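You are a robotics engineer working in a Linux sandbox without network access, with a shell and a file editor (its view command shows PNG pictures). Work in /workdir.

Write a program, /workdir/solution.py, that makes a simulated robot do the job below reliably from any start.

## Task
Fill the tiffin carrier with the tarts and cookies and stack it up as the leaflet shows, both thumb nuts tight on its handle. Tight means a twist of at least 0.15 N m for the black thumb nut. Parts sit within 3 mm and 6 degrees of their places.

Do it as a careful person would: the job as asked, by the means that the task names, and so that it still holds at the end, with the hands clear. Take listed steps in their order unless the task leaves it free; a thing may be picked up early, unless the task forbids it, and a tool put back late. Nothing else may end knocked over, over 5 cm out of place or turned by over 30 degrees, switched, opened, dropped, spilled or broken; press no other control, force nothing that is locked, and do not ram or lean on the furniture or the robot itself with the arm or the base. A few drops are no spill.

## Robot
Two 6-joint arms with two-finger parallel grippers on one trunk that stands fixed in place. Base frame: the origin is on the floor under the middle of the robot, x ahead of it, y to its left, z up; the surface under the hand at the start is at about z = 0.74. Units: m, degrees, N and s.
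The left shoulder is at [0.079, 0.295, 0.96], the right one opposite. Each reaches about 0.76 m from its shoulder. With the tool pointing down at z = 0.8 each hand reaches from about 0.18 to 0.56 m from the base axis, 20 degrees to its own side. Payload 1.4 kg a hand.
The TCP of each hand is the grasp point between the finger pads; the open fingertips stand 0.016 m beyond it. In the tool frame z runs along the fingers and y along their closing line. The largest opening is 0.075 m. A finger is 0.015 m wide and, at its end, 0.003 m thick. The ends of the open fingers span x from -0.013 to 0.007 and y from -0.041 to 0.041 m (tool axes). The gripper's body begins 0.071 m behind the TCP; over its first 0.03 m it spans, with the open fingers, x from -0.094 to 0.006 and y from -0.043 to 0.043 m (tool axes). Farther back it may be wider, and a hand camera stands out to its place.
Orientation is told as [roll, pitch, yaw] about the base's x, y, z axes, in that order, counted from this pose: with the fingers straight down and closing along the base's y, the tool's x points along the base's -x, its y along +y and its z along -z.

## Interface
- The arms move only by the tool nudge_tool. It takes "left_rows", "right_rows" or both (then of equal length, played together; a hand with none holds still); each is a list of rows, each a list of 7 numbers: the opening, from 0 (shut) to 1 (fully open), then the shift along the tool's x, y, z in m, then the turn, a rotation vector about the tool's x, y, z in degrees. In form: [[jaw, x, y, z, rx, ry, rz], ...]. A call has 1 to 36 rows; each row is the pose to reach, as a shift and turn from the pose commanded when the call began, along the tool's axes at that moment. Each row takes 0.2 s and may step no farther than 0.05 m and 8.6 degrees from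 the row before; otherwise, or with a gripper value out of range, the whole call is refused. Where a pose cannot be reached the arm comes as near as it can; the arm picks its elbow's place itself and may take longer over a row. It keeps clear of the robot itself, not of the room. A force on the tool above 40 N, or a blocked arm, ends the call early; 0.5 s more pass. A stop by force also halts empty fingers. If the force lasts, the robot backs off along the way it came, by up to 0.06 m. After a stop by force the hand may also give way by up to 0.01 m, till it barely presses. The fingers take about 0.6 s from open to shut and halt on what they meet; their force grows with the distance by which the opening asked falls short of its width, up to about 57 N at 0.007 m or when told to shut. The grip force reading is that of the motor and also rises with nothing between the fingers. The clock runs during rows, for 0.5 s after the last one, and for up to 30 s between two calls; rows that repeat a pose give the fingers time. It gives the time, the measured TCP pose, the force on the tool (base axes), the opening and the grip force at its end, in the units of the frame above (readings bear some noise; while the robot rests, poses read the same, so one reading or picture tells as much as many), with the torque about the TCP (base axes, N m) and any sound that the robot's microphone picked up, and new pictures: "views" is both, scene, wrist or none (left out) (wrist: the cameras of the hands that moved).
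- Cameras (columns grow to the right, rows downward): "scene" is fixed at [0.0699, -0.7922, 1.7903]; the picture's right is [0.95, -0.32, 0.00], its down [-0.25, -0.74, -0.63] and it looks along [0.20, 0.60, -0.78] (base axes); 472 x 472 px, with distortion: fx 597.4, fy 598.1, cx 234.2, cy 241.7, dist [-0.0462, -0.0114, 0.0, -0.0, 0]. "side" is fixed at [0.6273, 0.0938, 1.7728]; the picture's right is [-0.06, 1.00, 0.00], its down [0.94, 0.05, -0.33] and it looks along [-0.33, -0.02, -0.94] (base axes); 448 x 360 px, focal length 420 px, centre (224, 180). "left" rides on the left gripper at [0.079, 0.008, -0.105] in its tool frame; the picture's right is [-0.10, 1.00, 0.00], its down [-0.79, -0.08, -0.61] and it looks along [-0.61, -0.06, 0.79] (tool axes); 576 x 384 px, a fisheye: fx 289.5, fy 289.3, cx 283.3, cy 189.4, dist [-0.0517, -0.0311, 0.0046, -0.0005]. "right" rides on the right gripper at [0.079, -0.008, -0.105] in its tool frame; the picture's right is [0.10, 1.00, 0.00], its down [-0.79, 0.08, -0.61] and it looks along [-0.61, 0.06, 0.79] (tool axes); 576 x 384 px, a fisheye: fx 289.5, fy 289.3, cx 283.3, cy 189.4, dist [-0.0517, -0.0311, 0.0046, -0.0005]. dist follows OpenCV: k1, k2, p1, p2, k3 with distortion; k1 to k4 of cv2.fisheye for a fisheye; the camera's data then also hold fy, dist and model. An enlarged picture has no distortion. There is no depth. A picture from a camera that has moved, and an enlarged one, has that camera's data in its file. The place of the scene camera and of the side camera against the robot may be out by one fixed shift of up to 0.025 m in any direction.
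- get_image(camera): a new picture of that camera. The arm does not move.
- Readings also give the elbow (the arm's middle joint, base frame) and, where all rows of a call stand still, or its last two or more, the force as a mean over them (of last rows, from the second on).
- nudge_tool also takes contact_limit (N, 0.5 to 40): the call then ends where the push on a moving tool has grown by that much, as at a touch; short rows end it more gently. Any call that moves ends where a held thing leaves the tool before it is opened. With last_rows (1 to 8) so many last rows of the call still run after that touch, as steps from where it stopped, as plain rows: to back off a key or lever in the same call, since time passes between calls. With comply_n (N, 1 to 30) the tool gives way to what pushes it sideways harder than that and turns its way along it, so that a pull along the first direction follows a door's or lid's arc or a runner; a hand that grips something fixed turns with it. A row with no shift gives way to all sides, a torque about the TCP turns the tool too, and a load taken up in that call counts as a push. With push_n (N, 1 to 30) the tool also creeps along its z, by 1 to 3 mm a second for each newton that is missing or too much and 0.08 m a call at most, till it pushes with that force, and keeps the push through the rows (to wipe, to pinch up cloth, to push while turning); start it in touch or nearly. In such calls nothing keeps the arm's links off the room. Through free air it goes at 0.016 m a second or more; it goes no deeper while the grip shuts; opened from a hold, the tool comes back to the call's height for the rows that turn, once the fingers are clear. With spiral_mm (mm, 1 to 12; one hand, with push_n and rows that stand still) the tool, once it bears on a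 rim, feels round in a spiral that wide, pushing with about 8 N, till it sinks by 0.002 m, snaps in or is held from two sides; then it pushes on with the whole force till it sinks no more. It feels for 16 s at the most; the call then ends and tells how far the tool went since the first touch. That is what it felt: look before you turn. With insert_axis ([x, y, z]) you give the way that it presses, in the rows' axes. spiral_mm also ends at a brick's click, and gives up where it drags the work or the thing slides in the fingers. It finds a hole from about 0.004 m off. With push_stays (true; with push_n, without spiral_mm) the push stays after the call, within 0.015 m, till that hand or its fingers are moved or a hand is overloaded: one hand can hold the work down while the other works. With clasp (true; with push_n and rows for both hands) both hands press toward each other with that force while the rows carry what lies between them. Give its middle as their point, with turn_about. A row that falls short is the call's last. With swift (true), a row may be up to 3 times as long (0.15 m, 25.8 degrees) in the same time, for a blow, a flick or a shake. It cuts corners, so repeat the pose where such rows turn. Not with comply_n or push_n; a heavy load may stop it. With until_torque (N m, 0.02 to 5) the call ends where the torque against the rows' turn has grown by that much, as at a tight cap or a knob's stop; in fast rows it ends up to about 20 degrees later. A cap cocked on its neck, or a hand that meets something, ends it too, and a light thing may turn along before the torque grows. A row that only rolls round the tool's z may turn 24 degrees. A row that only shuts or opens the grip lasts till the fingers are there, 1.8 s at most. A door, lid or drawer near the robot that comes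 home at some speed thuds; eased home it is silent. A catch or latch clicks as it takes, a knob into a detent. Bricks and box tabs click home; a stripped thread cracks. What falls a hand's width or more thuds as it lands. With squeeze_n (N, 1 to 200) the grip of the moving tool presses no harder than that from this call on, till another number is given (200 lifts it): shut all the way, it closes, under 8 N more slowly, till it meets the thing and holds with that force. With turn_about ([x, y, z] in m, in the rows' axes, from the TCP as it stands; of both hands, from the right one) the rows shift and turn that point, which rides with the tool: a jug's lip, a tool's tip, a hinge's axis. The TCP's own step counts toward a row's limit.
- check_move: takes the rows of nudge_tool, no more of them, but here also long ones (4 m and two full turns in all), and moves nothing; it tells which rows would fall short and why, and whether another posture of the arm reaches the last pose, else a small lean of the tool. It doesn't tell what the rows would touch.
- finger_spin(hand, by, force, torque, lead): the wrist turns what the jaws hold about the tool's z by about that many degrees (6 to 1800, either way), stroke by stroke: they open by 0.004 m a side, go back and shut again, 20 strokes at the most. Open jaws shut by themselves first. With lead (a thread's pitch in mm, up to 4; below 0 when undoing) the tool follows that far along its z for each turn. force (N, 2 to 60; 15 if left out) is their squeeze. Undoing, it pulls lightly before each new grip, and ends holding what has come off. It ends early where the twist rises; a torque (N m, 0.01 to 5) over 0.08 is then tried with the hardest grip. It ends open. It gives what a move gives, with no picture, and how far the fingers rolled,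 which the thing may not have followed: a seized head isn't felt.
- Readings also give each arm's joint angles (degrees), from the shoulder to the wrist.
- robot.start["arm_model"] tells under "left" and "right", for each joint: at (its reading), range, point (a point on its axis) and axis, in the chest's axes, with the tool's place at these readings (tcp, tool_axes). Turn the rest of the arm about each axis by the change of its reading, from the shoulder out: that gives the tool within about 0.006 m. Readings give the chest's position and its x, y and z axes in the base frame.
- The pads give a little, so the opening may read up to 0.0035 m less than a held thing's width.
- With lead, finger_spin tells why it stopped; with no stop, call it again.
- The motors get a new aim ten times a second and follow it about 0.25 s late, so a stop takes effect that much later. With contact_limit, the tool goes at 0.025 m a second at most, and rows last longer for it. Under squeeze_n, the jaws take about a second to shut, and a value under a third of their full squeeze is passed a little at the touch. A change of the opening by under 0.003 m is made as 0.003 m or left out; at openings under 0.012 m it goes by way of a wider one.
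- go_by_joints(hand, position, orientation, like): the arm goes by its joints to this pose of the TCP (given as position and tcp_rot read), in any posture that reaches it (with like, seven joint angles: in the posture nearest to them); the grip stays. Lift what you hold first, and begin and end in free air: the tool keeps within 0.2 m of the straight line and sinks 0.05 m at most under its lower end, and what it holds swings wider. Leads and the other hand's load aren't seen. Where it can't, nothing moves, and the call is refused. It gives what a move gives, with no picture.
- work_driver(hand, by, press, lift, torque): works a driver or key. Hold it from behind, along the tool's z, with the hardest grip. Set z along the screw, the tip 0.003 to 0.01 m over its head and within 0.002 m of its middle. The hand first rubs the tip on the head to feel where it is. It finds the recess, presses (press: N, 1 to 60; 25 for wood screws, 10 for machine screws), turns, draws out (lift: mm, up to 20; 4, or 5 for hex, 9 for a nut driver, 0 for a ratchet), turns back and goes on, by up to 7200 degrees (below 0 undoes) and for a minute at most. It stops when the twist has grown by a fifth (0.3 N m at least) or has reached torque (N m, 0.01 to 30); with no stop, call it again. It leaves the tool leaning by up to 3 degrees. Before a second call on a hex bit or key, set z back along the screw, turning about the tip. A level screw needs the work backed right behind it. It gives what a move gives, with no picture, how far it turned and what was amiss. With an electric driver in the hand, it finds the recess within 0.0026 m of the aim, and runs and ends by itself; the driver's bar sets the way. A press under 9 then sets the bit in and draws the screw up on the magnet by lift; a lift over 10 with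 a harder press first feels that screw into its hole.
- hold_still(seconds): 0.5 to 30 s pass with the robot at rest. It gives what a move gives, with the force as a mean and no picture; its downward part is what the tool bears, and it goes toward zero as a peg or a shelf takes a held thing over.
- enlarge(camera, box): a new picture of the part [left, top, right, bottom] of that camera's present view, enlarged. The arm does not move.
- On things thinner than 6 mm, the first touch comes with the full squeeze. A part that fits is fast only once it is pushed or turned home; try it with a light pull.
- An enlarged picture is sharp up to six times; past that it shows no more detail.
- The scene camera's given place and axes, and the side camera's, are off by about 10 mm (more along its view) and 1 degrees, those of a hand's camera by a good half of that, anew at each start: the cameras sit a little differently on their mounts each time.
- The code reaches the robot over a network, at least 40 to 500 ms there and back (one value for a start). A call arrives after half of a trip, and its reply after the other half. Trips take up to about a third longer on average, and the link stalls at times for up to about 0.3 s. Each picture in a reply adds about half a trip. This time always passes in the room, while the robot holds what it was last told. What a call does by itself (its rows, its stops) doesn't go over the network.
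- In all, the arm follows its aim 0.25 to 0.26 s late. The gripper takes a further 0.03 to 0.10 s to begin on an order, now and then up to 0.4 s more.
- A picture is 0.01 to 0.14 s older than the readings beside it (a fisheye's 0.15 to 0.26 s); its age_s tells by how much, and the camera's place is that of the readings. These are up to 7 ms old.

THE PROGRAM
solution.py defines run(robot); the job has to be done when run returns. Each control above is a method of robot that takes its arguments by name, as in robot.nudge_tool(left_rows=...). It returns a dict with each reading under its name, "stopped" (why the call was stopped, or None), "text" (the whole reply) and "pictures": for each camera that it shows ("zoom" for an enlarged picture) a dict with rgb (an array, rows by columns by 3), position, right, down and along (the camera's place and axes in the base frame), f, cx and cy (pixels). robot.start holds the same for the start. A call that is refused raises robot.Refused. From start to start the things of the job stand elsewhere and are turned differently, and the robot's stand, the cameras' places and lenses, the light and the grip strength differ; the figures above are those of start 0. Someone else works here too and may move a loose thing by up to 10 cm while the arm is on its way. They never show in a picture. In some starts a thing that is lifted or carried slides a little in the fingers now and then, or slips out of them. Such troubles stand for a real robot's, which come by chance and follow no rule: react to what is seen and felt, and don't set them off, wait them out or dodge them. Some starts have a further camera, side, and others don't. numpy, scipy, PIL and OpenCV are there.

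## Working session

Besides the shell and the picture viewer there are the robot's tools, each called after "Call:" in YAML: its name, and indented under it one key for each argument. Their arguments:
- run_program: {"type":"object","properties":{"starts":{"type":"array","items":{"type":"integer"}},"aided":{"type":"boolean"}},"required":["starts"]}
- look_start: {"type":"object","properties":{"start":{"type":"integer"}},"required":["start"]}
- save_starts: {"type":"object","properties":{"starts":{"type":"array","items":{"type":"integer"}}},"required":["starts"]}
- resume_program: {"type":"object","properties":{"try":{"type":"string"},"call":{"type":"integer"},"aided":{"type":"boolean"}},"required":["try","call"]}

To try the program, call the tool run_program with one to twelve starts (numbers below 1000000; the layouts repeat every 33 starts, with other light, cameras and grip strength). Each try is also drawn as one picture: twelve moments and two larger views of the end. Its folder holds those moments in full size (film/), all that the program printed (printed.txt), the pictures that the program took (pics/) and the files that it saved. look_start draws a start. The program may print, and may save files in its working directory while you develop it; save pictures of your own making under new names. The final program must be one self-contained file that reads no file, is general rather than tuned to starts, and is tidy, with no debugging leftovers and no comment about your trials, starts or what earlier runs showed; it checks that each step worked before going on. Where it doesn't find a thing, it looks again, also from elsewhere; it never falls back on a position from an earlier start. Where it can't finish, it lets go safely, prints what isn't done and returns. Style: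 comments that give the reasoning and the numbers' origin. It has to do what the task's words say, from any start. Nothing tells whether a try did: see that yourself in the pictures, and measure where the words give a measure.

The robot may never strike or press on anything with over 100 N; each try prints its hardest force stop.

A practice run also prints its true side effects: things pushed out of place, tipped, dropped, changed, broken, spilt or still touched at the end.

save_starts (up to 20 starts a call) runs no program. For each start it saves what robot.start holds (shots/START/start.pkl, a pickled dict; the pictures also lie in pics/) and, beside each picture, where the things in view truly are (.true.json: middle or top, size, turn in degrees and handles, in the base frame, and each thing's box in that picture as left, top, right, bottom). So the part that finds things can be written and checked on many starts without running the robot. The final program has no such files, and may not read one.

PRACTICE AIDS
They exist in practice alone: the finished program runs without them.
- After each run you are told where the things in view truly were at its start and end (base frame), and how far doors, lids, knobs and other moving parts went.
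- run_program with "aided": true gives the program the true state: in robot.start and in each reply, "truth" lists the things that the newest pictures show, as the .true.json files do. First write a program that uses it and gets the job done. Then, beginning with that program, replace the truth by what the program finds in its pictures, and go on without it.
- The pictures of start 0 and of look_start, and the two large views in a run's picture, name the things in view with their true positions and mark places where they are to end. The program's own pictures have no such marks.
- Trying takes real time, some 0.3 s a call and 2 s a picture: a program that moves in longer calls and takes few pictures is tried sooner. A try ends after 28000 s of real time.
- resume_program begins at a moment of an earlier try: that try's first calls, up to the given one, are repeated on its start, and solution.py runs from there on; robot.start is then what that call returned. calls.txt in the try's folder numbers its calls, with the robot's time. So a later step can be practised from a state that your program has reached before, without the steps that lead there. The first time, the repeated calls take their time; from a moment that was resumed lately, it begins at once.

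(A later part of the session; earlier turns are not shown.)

```bash
cd /workdir && cat build.sh && wc -l src/*.py dev/*.py && cat src/a_geom.py src/b_shapes.py
```

```text
#!/bin/bash
# build.sh [dev files...]: solution.py = src/*.py + the given development files
cd /workdir; cat src/*.py "$@" > solution.py; python -c "import ast;ast.parse(open('/workdir/solution.py').read())"
   111 src/a_geom.py
   211 src/b_shapes.py
   241 src/c_view.py
   189 src/d_arm.py
    49 src/e_grasp.py
   403 src/f_find.py
   108 src/g_room.py
    51 dev/c0.py
    33 dev/e1.py
    37 dev/e2.py
    57 dev/f0.py
   178 dev/g0.py
    80 dev/hook0.py
    60 dev/k0.py
     9 dev/plot.py
    43 dev/s0.py
     7 dev/sh.py
    52 dev/v0.py
    47 dev/x1.py
    10 dev/x10.py
    23 dev/x11.py
    14 dev/x12.py
    32 dev/x13.py
    21 dev/x2.py
    22 dev/x3.py
    96 dev/x4.py
     5 dev/x5.py
    36 dev/x6.py
    30 dev/x6a.py
    21 dev/x7.py
    34 dev/x8.py
    29 dev/x9.py
  2339 total
import math

import cv2
import numpy as np
from scipy.spatial import ConvexHull
from scipy.spatial.transform import Rotation

# ---------------------------------------------------------------------------------------------
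# Poses. A pose is a 4 x 4 matrix; lengths are in metres and angles in degrees.
# ---------------------------------------------------------------------------------------------
MM = 1e-3
UP = np.array([0.0, 0.0, 1.0])
TABLE = 0.74  # height of the table, as the task gives it
TOOL_DOWN = np.diag([-1.0, 1.0, -1.0, 1.0])  # the tool at roll = pitch = yaw = 0


class Failed(Exception):
    """A step could not be done."""


def turn(x=0.0, y=0.0, z=0.0):
    """The pose that turns by this rotation vector."""
    T = np.eye(4)
    T[:3, :3] = cv2.Rodrigues(np.radians([x, y, z]))[0]
    return T


def shift(x=0.0, y=0.0, z=0.0):
    T = np.eye(4)
    T[:3, 3] = x, y, z
    return T


def inv(T):
    return np.linalg.inv(T)


def apply(T, points):
    return np.asarray(points) @ T[:3, :3].T + T[:3, 3]


def pos(T):
    return T[:3, 3].copy()


def norm(v):
    return np.linalg.norm(v, axis=-1)


def dot(a, b):
    return (a * b).sum(-1)


def unit(v):
    return v / (np.linalg.norm(v, axis=-1, keepdims=True) + 1e-12)


def wrap(angle, period=360.0):
    return (angle + period / 2) % period - period / 2


def heading(v):
    return math.degrees(math.atan2(v[1], v[0]))


def lean(T):
    """How far a pose's z axis is from straight up."""
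    return math.degrees(math.acos(np.clip(T[2, 2], -1, 1)))


def nudged(T, d):
    """T shifted by d[:3] and turned about its own origin by d[3:], both along the outer axes."""
    out = turn(*d[3:]) @ T
    out[:3, 3] = T[:3, 3] + d[:3]
    return out


def gap(T0, T1):
    """The six numbers d for which nudged(T0, d) is T1."""
    rotation = Rotation.from_matrix(T1[:3, :3] @ T0[:3, :3].T)
    return np.r_[pos(T1) - pos(T0), rotation.as_rotvec(degrees=True)]


def raised(T, height):
    return shift(z=height) @ T


def flat(point, yaw=0.0):
    return shift(*point) @ turn(z=yaw)


def levelled(T):
    """T set upright, with its place and its yaw kept."""
    return flat(pos(T), heading(T[:3, 0]))


def tool(point, yaw, tilt=0.0, roll=0.0):
    """A tool pose; tilt swings the fingers from straight down toward the direction yaw."""
    return flat(point, yaw) @ turn(y=-tilt) @ turn(x=roll) @ TOOL_DOWN


def grid(*axes):
    return np.stack(np.meshgrid(*axes, indexing="ij"), -1).reshape(-1, len(axes))


def span(half, step):
    """Evenly spaced values from -half to half, zero among them."""
    n = int(round(half / step))
    return np.arange(-n, n + 1) * step


# ---------------------------------------------------------------------------------------------
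# Shapes. All sizes were measured in enlarged pictures of the parts and are written in mm.
# A part's origin is the middle of its underside; its x axis runs through its two eyes.
# ---------------------------------------------------------------------------------------------
class Round:
    """A turned solid with the outline [(radius, z), ...]; bore makes it a tube."""

    def __init__(self, outline, bore=0.0, marks=(), rims=True):
        self.r, self.z = np.array(outline, float).T * MM
        self.bore = bore * MM
        self.circles = list(marks) + (list(outline) if rims else [])
        if bore:
            self.circles.append((bore, outline[-1][1]))

    def edges(self, eye):
        found = []
        for r, z in self.circles:
            a = np.linspace(0, 2 * np.pi, max(16, int(r * 4)), endpoint=False)
            c, s = np.cos(a), np.sin(a)
            found.append((np.c_[r * c, r * s, z + 0 * a] * MM, np.c_[-s, c, 0 * a]))
        for r0, r1, z0, z1 in zip(self.r, self.r[1:], self.z, self.z[1:]):
            # A cone's outline is the pair of lines whose tangent planes hold the eye.
            cosine = (r0 + (r1 - r0) * (eye[2] - z0) / (z1 - z0)) / math.hypot(*eye[:2])
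            if abs(cosine) < 1 and z1 - z0 > 2 * MM:
                for a in math.atan2(eye[1], eye[0]) + np.array([-1, 1]) * math.acos(cosine):
                    c, s = math.cos(a), math.sin(a)
                    found.append(line([r0 * c, r0 * s, z0], [r1 * c, r1 * s, z1]))
        return found

    def holds(self, points, skin):
        r, z = np.hypot(points[..., 0], points[..., 1]), points[..., 2]
        inside = (z > self.z[0] + skin) & (z < self.z[-1] - skin) & (r < np.interp(z, self.z, self.r) - skin)
        return inside & (r > self.bore + skin) if self.bore else inside

    def balls(self):
        """Rows of x, y, z, radius: small balls that fill the solid's surface."""
        ball = min(1.5 * MM if self.bore else 3 * MM, self.r.min(), (self.z[-1] - self.z[0]) / 2)
        rows = []
        for z in np.linspace(self.z[0] + ball, self.z[-1] - ball, 2 + int((self.z[-1] - self.z[0]) / (5 * MM))):
            r = np.interp(z, self.z, self.r) - ball
            lid = not self.bore and z > self.z[-1] - ball * 1.01
            for radius in np.arange(r, -1e-9, -7 * MM) if lid else [r]:
                a = np.linspace(0, 2 * np.pi, 1 + int(radius * 1.4 / MM), endpoint=False)
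                rows.append(np.c_[radius * np.cos(a), radius * np.sin(a), z + 0 * a])
        centres = np.concatenate(rows)
        return np.c_[centres, np.full(len(centres), ball)]


class Block:
    def __init__(self, x, y, z, drawn=(0, 1, 2)):
        self.low, self.high = np.sort(np.array([x, y, z], float) * MM).T
        self.drawn = drawn  # the axes along which its edges show

    def edges(self, eye):
        found = []
        for axis in self.drawn:
            for corner in grid(*[[self.low[k]] if k == axis else [self.low[k], self.high[k]] for k in range(3)]):
                found.append(line(corner, np.where(np.arange(3) == axis, self.high, corner)))
        return found

    def holds(self, points, skin):
        return ((points > self.low + skin) & (points < self.high - skin)).all(-1)

    def balls(self):
        ball = min(3 * MM, (self.high - self.low).min() / 2)
        centres = grid(*[np.linspace(a + ball, b - ball, 1 + math.ceil((b - a - 2 * ball) / (5 * MM) - 1e-6))
                         for a, b in zip(self.low, self.high)])
        return np.c_[centres, np.full(len(centres), ball)]


class Placed:
    """A solid set at the pose T."""

    def __init__(self, solid, T):
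        self.solid, self.T, self.back = solid, T, inv(T)

    def edges(self, eye):
        return [(apply(self.T, X), along @ self.T[:3, :3].T) for X, along in self.solid.edges(apply(self.back, eye))]

    def holds(self, points, skin):
        return self.solid.holds(apply(self.back, points), skin)

    def balls(self):
        return moved_balls(self.T, self.solid.balls())


def moved_balls(T, balls):
    return np.c_[apply(T, balls[:, :3]), balls[:, 3]]


def line(a, b):
    """Points about 1.5 mm apart between a and b, and the direction at each."""
    a, b = np.array(a, float), np.array(b, float)
    n = max(1, round(norm(b - a) / (1.5 * MM)))
    return a + ((np.arange(n) + 0.5) / n)[:, None] * (b - a), np.tile(unit(b - a), (n, 1))


class Shape:
    def __init__(self, *solids):
        self.solids = solids
        balls = [s.balls() for s in solids]
        self.bounds = [((b[:, 2] - b[:, 3]).min(), (b[:, 2] + b[:, 3]).max()) for b in balls]
        self.balls = np.concatenate(balls)
        self.low = (self.balls[:, :3] - self.balls[:, 3:]).min(0)
        self.high = (self.balls[:, :3] + self.balls[:, 3:]).max(0)
        self.middle = (self.low + self.high) / 2
        self.radius = (norm(self.balls[:, :3] - self.middle) + self.balls[:, 3]).max()

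    def edges(self, eye):
        found = [e for s in self.solids for e in s.edges(eye)]
        return np.concatenate([e[0] for e in found]), np.concatenate([e[1] for e in found])

    def hides(self, points, eye):
        """Which of the points the shape hides from the eye (all in the shape's frame)."""
        way = unit(eye - points)
        with np.errstate(divide="ignore", invalid="ignore"):
            t = (np.stack([self.low, self.high])[:, None] - points) / way
        first, last = np.maximum(t.min(0).max(1), 0.0), t.max(0).min(1)
        hidden = np.zeros(len(points), bool)
        near = np.flatnonzero(last > first)
        if len(near):
            # Short steps where the ray sets out, so that an edge is hidden by its own solid.
            steps = np.r_[0.7, 1.4, np.arange(2.5, (last - first)[near].max() / MM + 1, 1.6)] * MM
            P = points[near, None] + (first[near, None] + steps)[..., None] * way[near, None]
            for solid, (low, high) in zip(self.solids, self.bounds):
                ray, step = np.nonzero((P[..., 2] > low) & (P[..., 2] < high) & ~hidden[near, None])
                hidden[near[ray[solid.holds(P[ray, step], 0.12 * MM)]]] = True
        return hidden


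ROD_X, ROD_TOP = 66 * MM, 126 * MM
BASE_HEIGHT, TIER_HEIGHT, TIER_FLOOR = 8 * MM, 30 * MM, 4 * MM
BOARD_HEIGHT = 8 * MM
SIDES = (-1, 1)


def at_rods(solid):
    return [Placed(solid, shift(ROD_X * s)) for s in SIDES]


def eyes(z0, z1):
    return at_rods(Round([(9, z0), (9, z1)], bore=3.6))


SHAPES = {
    "base": Shape(Round([(56, 0), (56, 8)]),
                  *[Block((55 * s, 75 * s), (-10, 10), (0, 7), drawn=(0, 1)) for s in SIDES],
                  *at_rods(Round([(3, 7), (3, 124.6), (2, 126)], marks=[(3, 111.5)]))),
    "tier": Shape(Round([(56, 0), (56, 29.8)], bore=53, marks=[(56, 27), (53, 4)]),
                  Round([(54, 0), (54, 4)], rims=False),
                  Block((-53, 53), (-1.5, 1.5), (3, 13), drawn=(0,)),
                  Block((-1.5, 1.5), (-53, 53), (3, 13), drawn=(1,)), *eyes(21, 28.5)),
    "lid": Shape(Round([(56, 0), (56, 4)]), Round([(4, 3), (4, 15)], rims=False),
                 Round([(9.8, 14.4), (9.8, 24.5), (7, 28)]), *eyes(0, 7.5)),
    "handle": Shape(*[Block((26.5 * s, 58 * s), (-6.8, 6.8), (0, 3), drawn=(0,)) for s in SIDES],
                    *[Block((26.5 * s, 28.8 * s), (-6.8, 6.8), (0, 55.5), drawn=(1, 2)) for s in SIDES],
                    Placed(Round([(7.5, -26), (9, -10), (9, 10), (7.5, 26)], rims=False), shift(z=49.5 * MM) @ turn(y=90)),
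                    *eyes(0, 5.5)),
    "nut": Shape(Round([(8, 0), (8, 6.5)]), Round([(11.6, 6), (11.6, 16.8)], bore=2.9)),
    "pastry": Shape(Round([(13.1, 0), (15, 13.7), (13.2, 18.2), (8.4, 20.2)])),
}

# The outline of one finger as its camera sees it: x, distance from the pad's face, z (tool axes).
FINGER_CORNERS = np.array([[5.7, 0, 13.5], [-4.7, 0, 13.2], [-17.8, 0.1, -1.3], [-48, 2.2, -34.5],
                           [5.8, 2.7, 14.3], [5.8, 7.7, -12.9], [5.8, 18.9, -39.7]]) * MM
FINGER_EDGES = ((0, 1), (1, 2), (2, 3), (4, 5), (5, 6), (0, 4))
# The finger in slices: z, its front and its thickness there. Its back is at x = 6 throughout.
FINGER_SLICES = ((16.3, -6, 2.8), (-10.4, -30, 7.7), (-35, -53, 18.2), (-50, -94, 22), (-72, -95, 28))
TIP = np.array([0.0, 0.0, 16 * MM])  # the middle between the fingertips
OPEN = 0.075
FAR = 0.02  # more room than this is as good as any


class Gripper:
    """The hand at one opening, as convex pieces in the tool frame."""
    known = {}

    @classmethod
    def at(cls, opening):
        key = round(opening / MM)
        if key not in cls.known:
            cls.known[key] = cls(key)
        return cls.known[key]

    def __init__(self, opening_mm):
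        half = opening_mm / 2
        pieces = [[(x, s * (half + y), z) for z, front, thick in pair for x in (front, 6) for y in (0, thick)]
                  for s in SIDES for pair in zip(FINGER_SLICES, FINGER_SLICES[1:])]
        pieces.append(grid((-95, 6), (-47, 47), (-105, -68)))  # the racks that drive the fingers
        ring = np.radians(np.arange(0, 360, 45))
        pieces.append([(-44 + 33 * math.cos(a), 33 * math.sin(a), z) for a in ring for z in (-100, -230)])  # motors
        self.seen = [np.array(p, float) * MM for p in pieces[:-1]]
        pieces.append(grid((-20, 80), (-14, 14), (-127, -112)))  # the camera's stick
        pieces.append([(87 + x, y, -119 + z) for x, z in ((19, 0), (0, 19), (-19, 0), (0, -19)) for y in (-22, 22)])
        self.corners = np.concatenate([np.array(p, float) * MM for p in pieces])
        faces = [np.unique(ConvexHull(np.array(p, float) * MM).equations.round(6), axis=0) for p in pieces]
        self.faces = np.concatenate(faces).astype(np.float32)
        self.middle, self.half = (self.corners.max(0) + self.corners.min(0)) / 2, np.ptp(self.corners, axis=0) / 2
        self.first_face = np.cumsum([0] + [len(f) for f in faces[:-1]])

    def clearance(self, T, balls):
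        """The least distance, up to FAR, of the hand at pose T from the balls; it errs on the small side."""
        P = (balls[:, :3] - T[:3, 3]) @ T[:3, :3]
        near = (abs(P - self.middle) < self.half + FAR + balls[:, 3:]).all(1)
        outside = P[near].astype(np.float32) @ self.faces[:, :3].T + self.faces[:, 3]
        return (np.maximum.reduceat(outside, self.first_face, axis=1).min(1) - balls[near, 3]).min(initial=FAR)

    def lowest(self, T):
        return (T[..., 2, :3] @ self.corners.T).min(-1) + T[..., 2, 3]
```

```bash
cd /workdir && cat src/c_view.py src/d_arm.py
```

```text
# ---------------------------------------------------------------------------------------------
# Pictures, and fitting shapes to their edges.
# ---------------------------------------------------------------------------------------------
def reported_camera(picture):
    T = shift(*picture["position"])
    axes = np.array([picture["right"], picture["down"], picture["along"]], float).T
    T[:3, :3] = Rotation.from_matrix(axes).as_matrix()
    return T


class View:
    """A picture of a hand's camera (plain fisheye or enlarged) with the camera's pose T."""

    def __init__(self, picture, T):
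        self.rgb, self.T = np.asarray(picture["rgb"]), T
        self.f = np.array([picture["f"], picture.get("fy", picture["f"])])
        self.centre = np.array([picture["cx"], picture["cy"]]) - 0.5  # pixel middles at whole numbers
        self.dist = picture["dist"] if picture.get("model") == "fisheye" else None
        self.size = np.array(self.rgb.shape[1::-1])
        # On a log scale an edge is as strong in shade as in light.
        self.log = np.log(self.rgb.astype(np.float32) + 14)
        self.blocked = np.zeros(self.rgb.shape[:2], np.uint8)
        self.edge_maps = {}

    @property
    def eye(self):
        return self.T[:3, 3]

    def bend(self, angle):
        t, k = np.minimum(angle, 1.35) ** 2, self.dist
        return 1 + t * (k[0] + t * (k[1] + t * (k[2] + t * k[3])))

    def project(self, points):
        v = (np.asarray(points) - self.eye) @ self.T[:3, :3]
        if self.dist is None:
            return v[..., :2] / np.maximum(v[..., 2:], 1e-4) * self.f + self.centre
        out = np.hypot(v[..., :1], v[..., 1:2]) + 1e-12
        angle = np.arctan2(out, v[..., 2:])
        return v[..., :2] / out * angle * self.bend(angle) * self.f + self.centre

    def rays(self, pixels):
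        x = (np.asarray(pixels, float) - self.centre) / self.f
        if self.dist is None:
            v = unit(np.concatenate([x, np.ones_like(x[..., :1])], -1))
        else:
            angle = out = norm(x)[..., None] + 1e-12
            for _ in range(15):
                angle = out / self.bend(angle)
            v = np.concatenate([x / out * np.sin(angle), np.cos(angle)], -1)
        return v @ self.T[:3, :3].T

    def on_level(self, pixels, z):
        way = self.rays(pixels)
        return self.eye + way * (z - self.eye[2]) / np.minimum(way[..., 2:], -1e-3)

    def shows(self, points, margin=3):
        """Which points are inside the picture and not behind the hand."""
        u = self.project(points)
        ok = ((u > margin) & (u < self.size - 1 - margin)).all(-1)
        ok &= unit(np.asarray(points) - self.eye) @ self.T[:3, 2] > 0.5  # the lens's rim is smeared
        u = np.where(ok[..., None], u, 0).astype(int)
        return ok & (self.blocked[u[..., 1], u[..., 0]] == 0)

    def block(self, corners, grow=2):
        """Mark a convex thing as hiding what is behind it."""
        t = np.linspace(0, 0.5, 3)[:, None, None, None]
        P = (corners[:, None] * t + corners[None] * (1 - t)).reshape(-1, 3)
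        outline = cv2.convexHull(np.clip(self.project(P), -4000, 4000).astype(np.int32))
        cv2.fillConvexPoly(self.blocked, outline, 1)
        cv2.polylines(self.blocked, [outline], True, 1, 2 * grow + 1)

    def sample(self, image, pixels):
        u = np.asarray(pixels, np.float32).reshape(len(pixels), -1, 2)
        out = cv2.remap(image, u[..., 0], u[..., 1], cv2.INTER_LINEAR, borderMode=cv2.BORDER_REPLICATE)
        return out.reshape(pixels.shape[:-1] + image.shape[2:])

    def pixel_motion(self, points):
        """How each point's pixel moves per metre along x, y and z: N x 2 x 3."""
        u = self.project(points)
        return np.stack([(self.project(points + d) - u) / 1e-5 for d in np.eye(3) * 1e-5], -1)

    def edge_map(self, blur):
        """For 8 directions across an edge, how clearly (0 to 1) each pixel lies on such an edge."""
        blur = round(max(1.0, blur) * 2) / 2
        if blur not in self.edge_maps:
            smooth = cv2.GaussianBlur(self.log, (0, 0), blur)
            gx, gy = (cv2.Sobel(smooth, -1, *d) * (blur * 2.5 / 8) for d in ((1, 0), (0, 1)))
            xx, xy, yy = (gx * gx).sum(2), (gx * gy).sum(2), (gy * gy).sum(2)
            maps = []
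            for a in np.arange(8) * np.pi / 8:
                c, s = math.cos(a), math.sin(a)
                across = np.maximum(xx * c * c + 2 * xy * c * s + yy * s * s, 0)
                along = np.maximum(xx + yy - across, 0)
                step = np.maximum(np.sqrt(across) - np.sqrt(along), 0)
                maps.append(step / (step + 0.12))
            self.edge_maps[blur] = np.array(maps, np.float32)
        return self.edge_maps[blur]

    def find_edges(self, pixels, normals, reach):
        """From each pixel, the distance along its normal to the likeliest edge, and how clear that is."""
        step = np.maximum(reach / 10, 0.5)[:, None]
        k = np.arange(-12, 13)
        tangents = normals[:, ::-1] * [1, -1]
        line_ = pixels[:, None] + (k * step)[..., None] * normals[:, None]
        profile = np.mean([self.sample(self.log, line_ + o * tangents[:, None]) for o in (-2, -1, 0, 1, 2)], 0)
        rise = norm(profile[:, 2:] - profile[:, :-2])
        inner = rise[:, 1:-1]
        clear = inner / (inner + 0.08) * ((inner > rise[:, :-2]) & (inner >= rise[:, 2:]))
        best = (clear * np.exp(-2 * (k[2:-2] * step / reach[:, None]) ** 2)).argmax(1)
        rows = np.arange(len(pixels))
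        a, b, c = rise[rows, best], rise[rows, best + 1], rise[rows, best + 2]
        between = np.clip(0.5 * (a - c) / np.minimum(a - 2 * b + c, -1e-6), -0.5, 0.5)
        return (k[2:-2][best] + between) * step[:, 0], np.clip(clear[rows, best] * 1.5 - 0.3, 0, 1)


class Thing:
    def __init__(self, name, kind, T, shape=None):
        self.name, self.kind, self.T = name, kind, T
        self.shape = shape or SHAPES[kind]
        self.doubt = 0.0  # how unlike its name it looked from afar

    def at(self, T):
        return Thing(self.name, self.kind, T, self.shape)

    @property
    def middle(self):
        return apply(self.T, self.shape.middle)

    def balls(self):
        return moved_balls(self.T, self.shape.balls)

    def corners(self, grow=0.0):
        return apply(self.T, grid(*zip(self.shape.low - grow, self.shape.high + grow)))

    def outline(self, view, others=(), spacing=3.0):
        """The edge points that the view shows, with their directions, in the thing's own frame."""
        eye = apply(inv(self.T), view.eye)
        X, along = self.shape.edges(eye)
        world = apply(self.T, X)
        keep = np.flatnonzero(view.shows(world))
        if len(keep):
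            walked = np.cumsum(np.r_[0, np.minimum(norm(np.diff(view.project(world[keep]), axis=0)), spacing)])
            keep = keep[np.unique(walked // (spacing * 0.999), return_index=True)[1]]
            keep = keep[~self.shape.hides(X[keep], eye)]
        for other in others:
            keep = keep[~other.shape.hides(apply(inv(other.T), world[keep]), apply(inv(other.T), view.eye))]
        return X[keep], along[keep]

    def outlines(self, views, others=()):
        found = [(view, self.outline(view, others)) for view in views]
        return [(view, outline) for view, outline in found if len(outline[0]) >= 4]


def project_outline(view, T, outline, pivot):
    """Pixels, normals, pixels per metre, and the pixels' motion (N x 2 x 6) as the thing moves about pivot."""
    X = apply(T, outline[0])
    motion = view.pixel_motion(X)
    tangents = unit(np.einsum("nij,nj->ni", motion, outline[1] @ T[:3, :3].T))
    normals = tangents[:, ::-1] * [-1, 1]
    turning = np.cross((X - pivot)[:, None], motion) * math.radians(1)
    scale = norm(np.einsum("nij,ni->nj", motion, normals))
    return view.project(X), normals, scale, np.concatenate([motion, turning], -1)


def edge_equations(view, T, outline, pivot, reach):
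    """Weighted equations A d = b that pull an outline onto the edges within reach, and each point's support."""
    pixels, normals, scale, motion = project_outline(view, T, outline, pivot)
    reach_px = np.maximum(reach * scale, 1.5)
    offset, clear = view.find_edges(pixels, normals, reach_px)
    noise = 0.5 + 0.25 * MM * scale  # half a pixel, and a quarter mm for the shapes' sizes
    weight = np.sqrt(clear / (1 + (offset / (0.4 * reach_px)) ** 2)) / noise
    support = clear * np.exp(-0.5 * (offset / noise) ** 2)
    return np.einsum("ni,nij->nj", normals, motion) * weight[:, None], offset * weight, support


def search(T, outlines, pivot, steps, blur, keep=3):
    """Of the candidate moves (rows of six) about pivot, the few that put the outlines best on edges, with their scores."""
    total, count = np.zeros(len(steps), np.float32), 0
    for view, outline in outlines:
        few = slice(None, None, 1 + len(outline[0]) // 260)
        pixels, normals, scale, motion = project_outline(view, T, (outline[0][few], outline[1][few]), pivot)
        maps = view.edge_map(blur * np.median(scale))
        direction = np.round(np.arctan2(normals[:, 1], normals[:, 0]) * 8 / np.pi).astype(int) % 8
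        for i in range(0, len(steps), 4000):
            u = (steps[i:i + 4000] @ motion.reshape(-1, 6).T).reshape(-1, len(pixels), 2) + pixels + 0.5
            u = np.clip(u, 0, view.size - 1).astype(np.int32)
            total[i:i + 4000] += maps[direction, u[..., 1], u[..., 0]].sum(1)
        count += len(pixels)
    best = []
    size = np.r_[1, 1, 1, [math.radians(0.05)] * 3]  # a degree moves a point 50 mm out by 0.9 mm
    while len(best) < keep and total.max() > 0:
        best.append((steps[total.argmax()], total.max() / count))
        total[norm((steps - best[-1][0]) * size) < 4 * blur] = 0
    return best


def moved(T, pivot, d):
    """T after the move d about the point pivot."""
    return shift(*(pivot + d[:3])) @ turn(*d[3:]) @ shift(*-pivot) @ T


def refine(T, outlines, prior, spread, middle, reaches):
    """Pull a pose onto the edges; prior and spread say where it is expected and how surely."""
    support = np.zeros(1)
    for reach in reaches:
        pivot = apply(T, middle)
        parts = [edge_equations(view, T, outline, pivot, reach * MM) for view, outline in outlines]
        A, b, support = (np.concatenate(p) for p in zip(*parts))
        back = gap(T @ shift(*middle), prior @ shift(*middle))
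        # Neighbouring points err alike, so four of them count as one.
        d = np.linalg.solve(A.T @ A / 4 + np.diag(1 / spread ** 2), A.T @ b / 4 + back / spread ** 2)
        T = moved(T, pivot, d)
    return T, float(support.mean())


def fit(thing, views, spread, others=(), steps=None, blur=0.7 * MM):
    """The thing's pose in these views and the share (0 to 1) of its outline that edges bear out.

    spread holds the expected errors of thing.T (three shifts, three turns); steps are the moves to try first.
    """
    spread, middle = np.array(spread, float), thing.shape.middle
    seen = thing.outlines(views, others)
    if sum(len(o[0]) for _, o in seen) < 16:
        return thing.T, 0.0
    starts = [np.zeros(6)] if steps is None else [d for d, _ in search(thing.T, seen, thing.middle, steps, blur)]
    tries = [refine(moved(thing.T, thing.middle, d), seen, thing.T, spread, middle, (2, 1.4, 1)) for d in starts]
    T = max(tries, key=lambda t: t[1])[0]
    seen = thing.at(T).outlines(views, others)
    if not seen:
        return thing.T, 0.0
    return refine(T, seen, thing.T, spread, middle, (1.4, 1, 0.7, 0.7))


def steps_around(view, point, across, deep, step, yaw=0.0, yaw_step=1.5):
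    """Candidate moves: fine across the line of sight, coarse along it, and turns about the vertical."""
    sight = unit(point - view.eye)
    right = unit(np.cross(sight, view.T[:3, 1]))
    g = grid(span(across, step), span(across, step), span(deep, 3 * step), span(yaw, yaw_step))
    return np.c_[g[:, :3] @ np.array([right, np.cross(sight, right), sight]), np.zeros((len(g), 2)), g[:, 3]]


# ---------------------------------------------------------------------------------------------
# The arms.
# ---------------------------------------------------------------------------------------------
JOINTS = [0, 1, 3, 4, 5, 6]  # the third of the seven readings is no joint on this arm
BENT_ELBOW = 28.0  # the elbow reads 14 degrees when straight; near that it is slow to answer
FRICTION = np.array([0.2, 0.3, 0.22, 0.22, 0.22, 0.22])  # degrees that each joint trails its aim by, as read
# A sway of the aims that dies away leaves each joint in the middle of that band; with these signs the
# joints' sways mostly cancel at the fingers.
SHAKE = np.outer([0.5, -0.5, 0.4, -0.35, 0.3, -0.25, 0.2, -0.1, 0], [1, 1, -1, 1, 1, 1])


class Kinematics:
    """A waist, three parallel pitch joints, a wrist swing and a roll; the last two axes meet."""

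    def __init__(self, model, chest):
        self.at = np.array(model["at"], float)[JOINTS]
        self.limits = np.array(model["range"], float)[JOINTS]
        self.limits[2, 0] = BENT_ELBOW
        self.points = points = np.array(model["point"], float)[JOINTS] + chest
        self.axes = unit(np.array(model["axis"], float)[JOINTS])
        self.home = shift(*(np.array(model["tcp"]) + chest))
        self.home[:3, :3] = Rotation.from_matrix(np.array(model["tool_axes"]).T).as_matrix()
        self.waist = points[0]
        wrist = points[5] + self.axes[5] * ((points[4] - points[5]) @ self.axes[5])
        self.wrist = apply(inv(self.home), wrist)
        out = np.cross(self.axes[1], UP)
        shoulder, elbow, bend, end = (complex((p - self.waist) @ out, p[2]) for p in (*points[1:4], wrist))
        self.shoulder, self.links = shoulder, (abs(elbow - shoulder), abs(bend - elbow), abs(end - bend))
        self.signs = np.sign([self.axes[0, 2], -1, 1, 1, self.axes[4] @ out, -self.axes[5, 2]])
        self.zero = np.zeros(6)
        self.zero = self.solve(self.home) - self.at

    def forward(self, angles):
        T = np.eye(4)
        for point, axis, angle in zip(self.points, self.axes, angles - self.at):
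            joint = turn(*axis * angle)
            joint[:3, 3] = point - joint[:3, :3] @ point
            T = T @ joint
        return T @ self.home

    def solve(self, T):
        """The joint angles, elbow up, for one tool pose or many; out of reach the arm is straight."""
        x, y, fingers = T[..., :3, 0], T[..., :3, 1], T[..., :3, 2]
        wrist = T[..., :3, :3] @ self.wrist + T[..., :3, 3]
        level = (wrist - self.waist) * [1, 1, 0]
        out = unit(level)
        left = np.cross(UP, out)
        swing_axis = unit(np.cross(fingers, left))
        pitch = np.arctan2(fingers[..., 2], dot(fingers, out))  # the last link points the way the fingers do
        upper, fore, last = self.links
        reach = norm(level) + 1j * wrist[..., 2] - last * np.exp(1j * pitch) - self.shoulder
        elbow = np.arccos(np.clip((abs(reach) ** 2 - upper ** 2 - fore ** 2) / (2 * upper * fore), -1, 1))
        rise = np.angle(reach) + np.arctan2(fore * np.sin(elbow), upper + fore * np.cos(elbow))
        angles = [np.arctan2(out[..., 1], out[..., 0]), rise, elbow, rise - elbow - pitch,
                  np.arcsin(dot(fingers, left)), np.arctan2(dot(y, swing_axis), -dot(x, swing_axis))]
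        return np.degrees(np.stack(angles, -1)) * self.signs - self.zero


class Arm:
    """One arm with its gripper and its camera. Its poses are true ones, as far as it is calibrated."""

    def __init__(self, robot, side):
        self.robot, self.side = robot, side
        self.kin = Kinematics(robot.start["arm_model"][side], np.array(robot.start["chest position"]))
        self.take(robot.start)
        self.opening = OPEN
        self.lead = np.zeros(6)  # how far each joint's aim is ahead of the joint
        self.lens = View(robot.start["pictures"][side], np.eye(4))
        self.mount = self.told_mount = inv(self.read) @ reported_camera(robot.start["pictures"][side])
        self.set_errors(np.zeros(9))

    def set_errors(self, errors):
        """Six errors of the joints' readings, and the error of the tool's place in the start posture."""
        self.errors = errors
        self.offset = shift(*(errors[6:] + pos(self.kin.home) - pos(self.kin.forward(self.kin.at + errors[:6]))))

    def find_mount(self, pictures):
        """The camera sits up to a centimetre off its told place; the fingers' outline in its pictures tells how."""
        sides = [FINGER_CORNERS * [1, s, 1] + [0, s * self.width / 2, 0] for s in SIDES]
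        lines = [line(corners[a], corners[b]) for corners in sides for a, b in FINGER_EDGES]
        outline = tuple(np.concatenate(part) for part in zip(*lines))
        seen = [(View(picture, self.told_mount), outline) for picture in pictures]
        eye, still = pos(self.told_mount), np.eye(4)
        steps = steps_around(seen[0][0], TIP, 15 * MM, 15 * MM, MM)
        spread = np.array([5 * MM] * 3 + [0.35] * 3)
        tries = [refine(shift(*d[:3]), seen, still, spread, eye, (2, 2, 1.4, 1, 1, 0.7, 0.7))
                 for d, _ in search(still, seen, eye, steps, 0.7 * MM)]
        self.mount = inv(max(tries, key=lambda t: t[1])[0]) @ self.told_mount

    def take(self, reply):
        self.read = shift(*reply[self.side + "_position"]) @ TOOL_DOWN
        self.read[:3, :3] = Rotation.from_euler("xyz", reply[self.side + "_tcp_rot"], degrees=True).as_matrix() @ self.read[:3, :3]
        self.angles = self.kin.solve(self.read)
        self.width = reply[self.side + "_grip_width"]
        self.reply = reply

    def pose_at(self, angles):
        return self.offset @ self.kin.forward(angles + self.errors[:6])

    def angles_for(self, T):
        return self.kin.solve(inv(self.offset) @ T) - self.errors[:6]

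    @property
    def T(self):
        return self.pose_at(self.angles)

    def margin(self, T):
        """Degrees that the joints have to spare at T (one pose or many)."""
        angles = self.angles_for(T)
        return np.minimum(angles - self.kin.limits[:, 0], self.kin.limits[:, 1] - angles).min(-1)

    def within_reach(self, T):
        """T, moved toward or away from the waist just as far as the arm needs."""
        out = unit((pos(T) - self.kin.waist) * [1, 1, 0])
        poses = np.array([shift(*out * d) @ T for d in sorted(span(0.15, 0.005), key=abs)])
        return poses[np.argmax(self.margin(poses) > 0)]

    def call(self, name, **arguments):
        reply = getattr(self.robot, name)(**arguments)
        self.take(reply)
        return reply

    def play(self, steps, **options):
        """Play rows, given as poses relative to the tool; tells whether they ran to their end."""
        rows = [[self.opening / OPEN, *pos(S), *Rotation.from_matrix(S[:3, :3]).as_rotvec(degrees=True)] for S in steps]
        reply = self.call("nudge_tool", **{self.side + "_rows": np.round(rows, 6).tolist()}, **options)
        return not reply["stopped"]

    def follow(self, path, pace=0.03, rest=1, shake=False, **options):
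        """Go through the poses at up to pace (m) a row, setting out and arriving gently.

        Rows are reckoned from the measured pose, so whatever the soft joints fell short by is made up.
        """
        path = [self.T, *path]
        gaps = [gap(a, b) for a, b in zip(path, path[1:])]
        rows = np.cumsum([0] + [max(norm(d[:3]) / pace, norm(d[3:]) / 7, 1e-6) for d in gaps])
        count = math.ceil(rows[-1] + min(2.4, 2 * rows[-1]))
        strides = [min(1, 0.3 * (k + 1), 0.3 * (count - k)) for k in range(count)]
        angles = self.angles
        push = np.clip(abs(self.angles_for(path[-1]) - angles) / FRICTION - 1, 0, 1)  # small moves would overshoot
        aims = [self.kin.forward(angles + self.lead)]
        for at in np.cumsum(strides) / sum(strides) * rows[-1]:
            i = min(np.searchsorted(rows, at) - 1, len(gaps) - 1)
            before, angles = angles, self.angles_for(nudged(path[i], gaps[i] * (at - rows[i]) / (rows[i + 1] - rows[i])))
            # A joint that turns back stays put until its aim has crossed the band of its friction.
            self.lead = np.clip(self.lead + push * (angles - before), -FRICTION, FRICTION)
            aims.append(self.kin.forward(angles + self.lead))
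        if shake:
            aims += [self.kin.forward(angles + sway) for sway in SHAKE]
        aims += aims[-1:] * rest
        done = all(self.play([inv(aims[i]) @ T for T in aims[i + 1:i + 37]], **options) for i in range(0, len(aims) - 1, 36))
        self.lead = np.zeros(6) if shake else np.clip(self.lead + angles - self.angles, -FRICTION, FRICTION)
        return done

    def settle(self, T, within=0.5 * MM, tries=4):
        """Close the last millimetres to T, which friction and sag leave."""
        for _ in range(tries):
            d = gap(self.T @ shift(*TIP), T @ shift(*TIP))
            if norm(d[:3]) < within and norm(d[3:]) < 0.5:
                break
            self.follow([T], rest=0, shake=True)

    def grip(self, opening, rows=3, **options):
        self.opening = opening
        self.play([np.eye(4)] * rows, **options)

    def picture(self):
        return self.robot.get_image(camera=self.side)["pictures"][self.side]

    def look(self, around=None):
        """A view from this hand's camera; enlarged to the points around, if given."""
        if around is None:
            return self.view_of(self.picture(), self.width)
        self.lens.T = self.T @ self.mount
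        u = np.clip(self.lens.project(around), 0, self.lens.size - 1)
        middle, half = (u.min(0) + u.max(0)) / 2, max(np.ptp(u, axis=0).max() / 2, 40)
        box = np.r_[np.maximum(middle - half, 0), np.minimum(middle + half, self.lens.size)]
        return self.view_of(self.robot.enlarge(camera=self.side, box=box.astype(int).tolist())["pictures"]["zoom"], self.width)

    def view_of(self, picture, opening):
        angles = self.kin.solve(reported_camera(picture) @ inv(self.told_mount))
        T = self.pose_at(angles)
        view = View(picture, T @ self.mount)
        view.arm, view.angles = self, angles
        for piece in Gripper.at(opening).seen:
            view.block(apply(T, piece))
        return view
```

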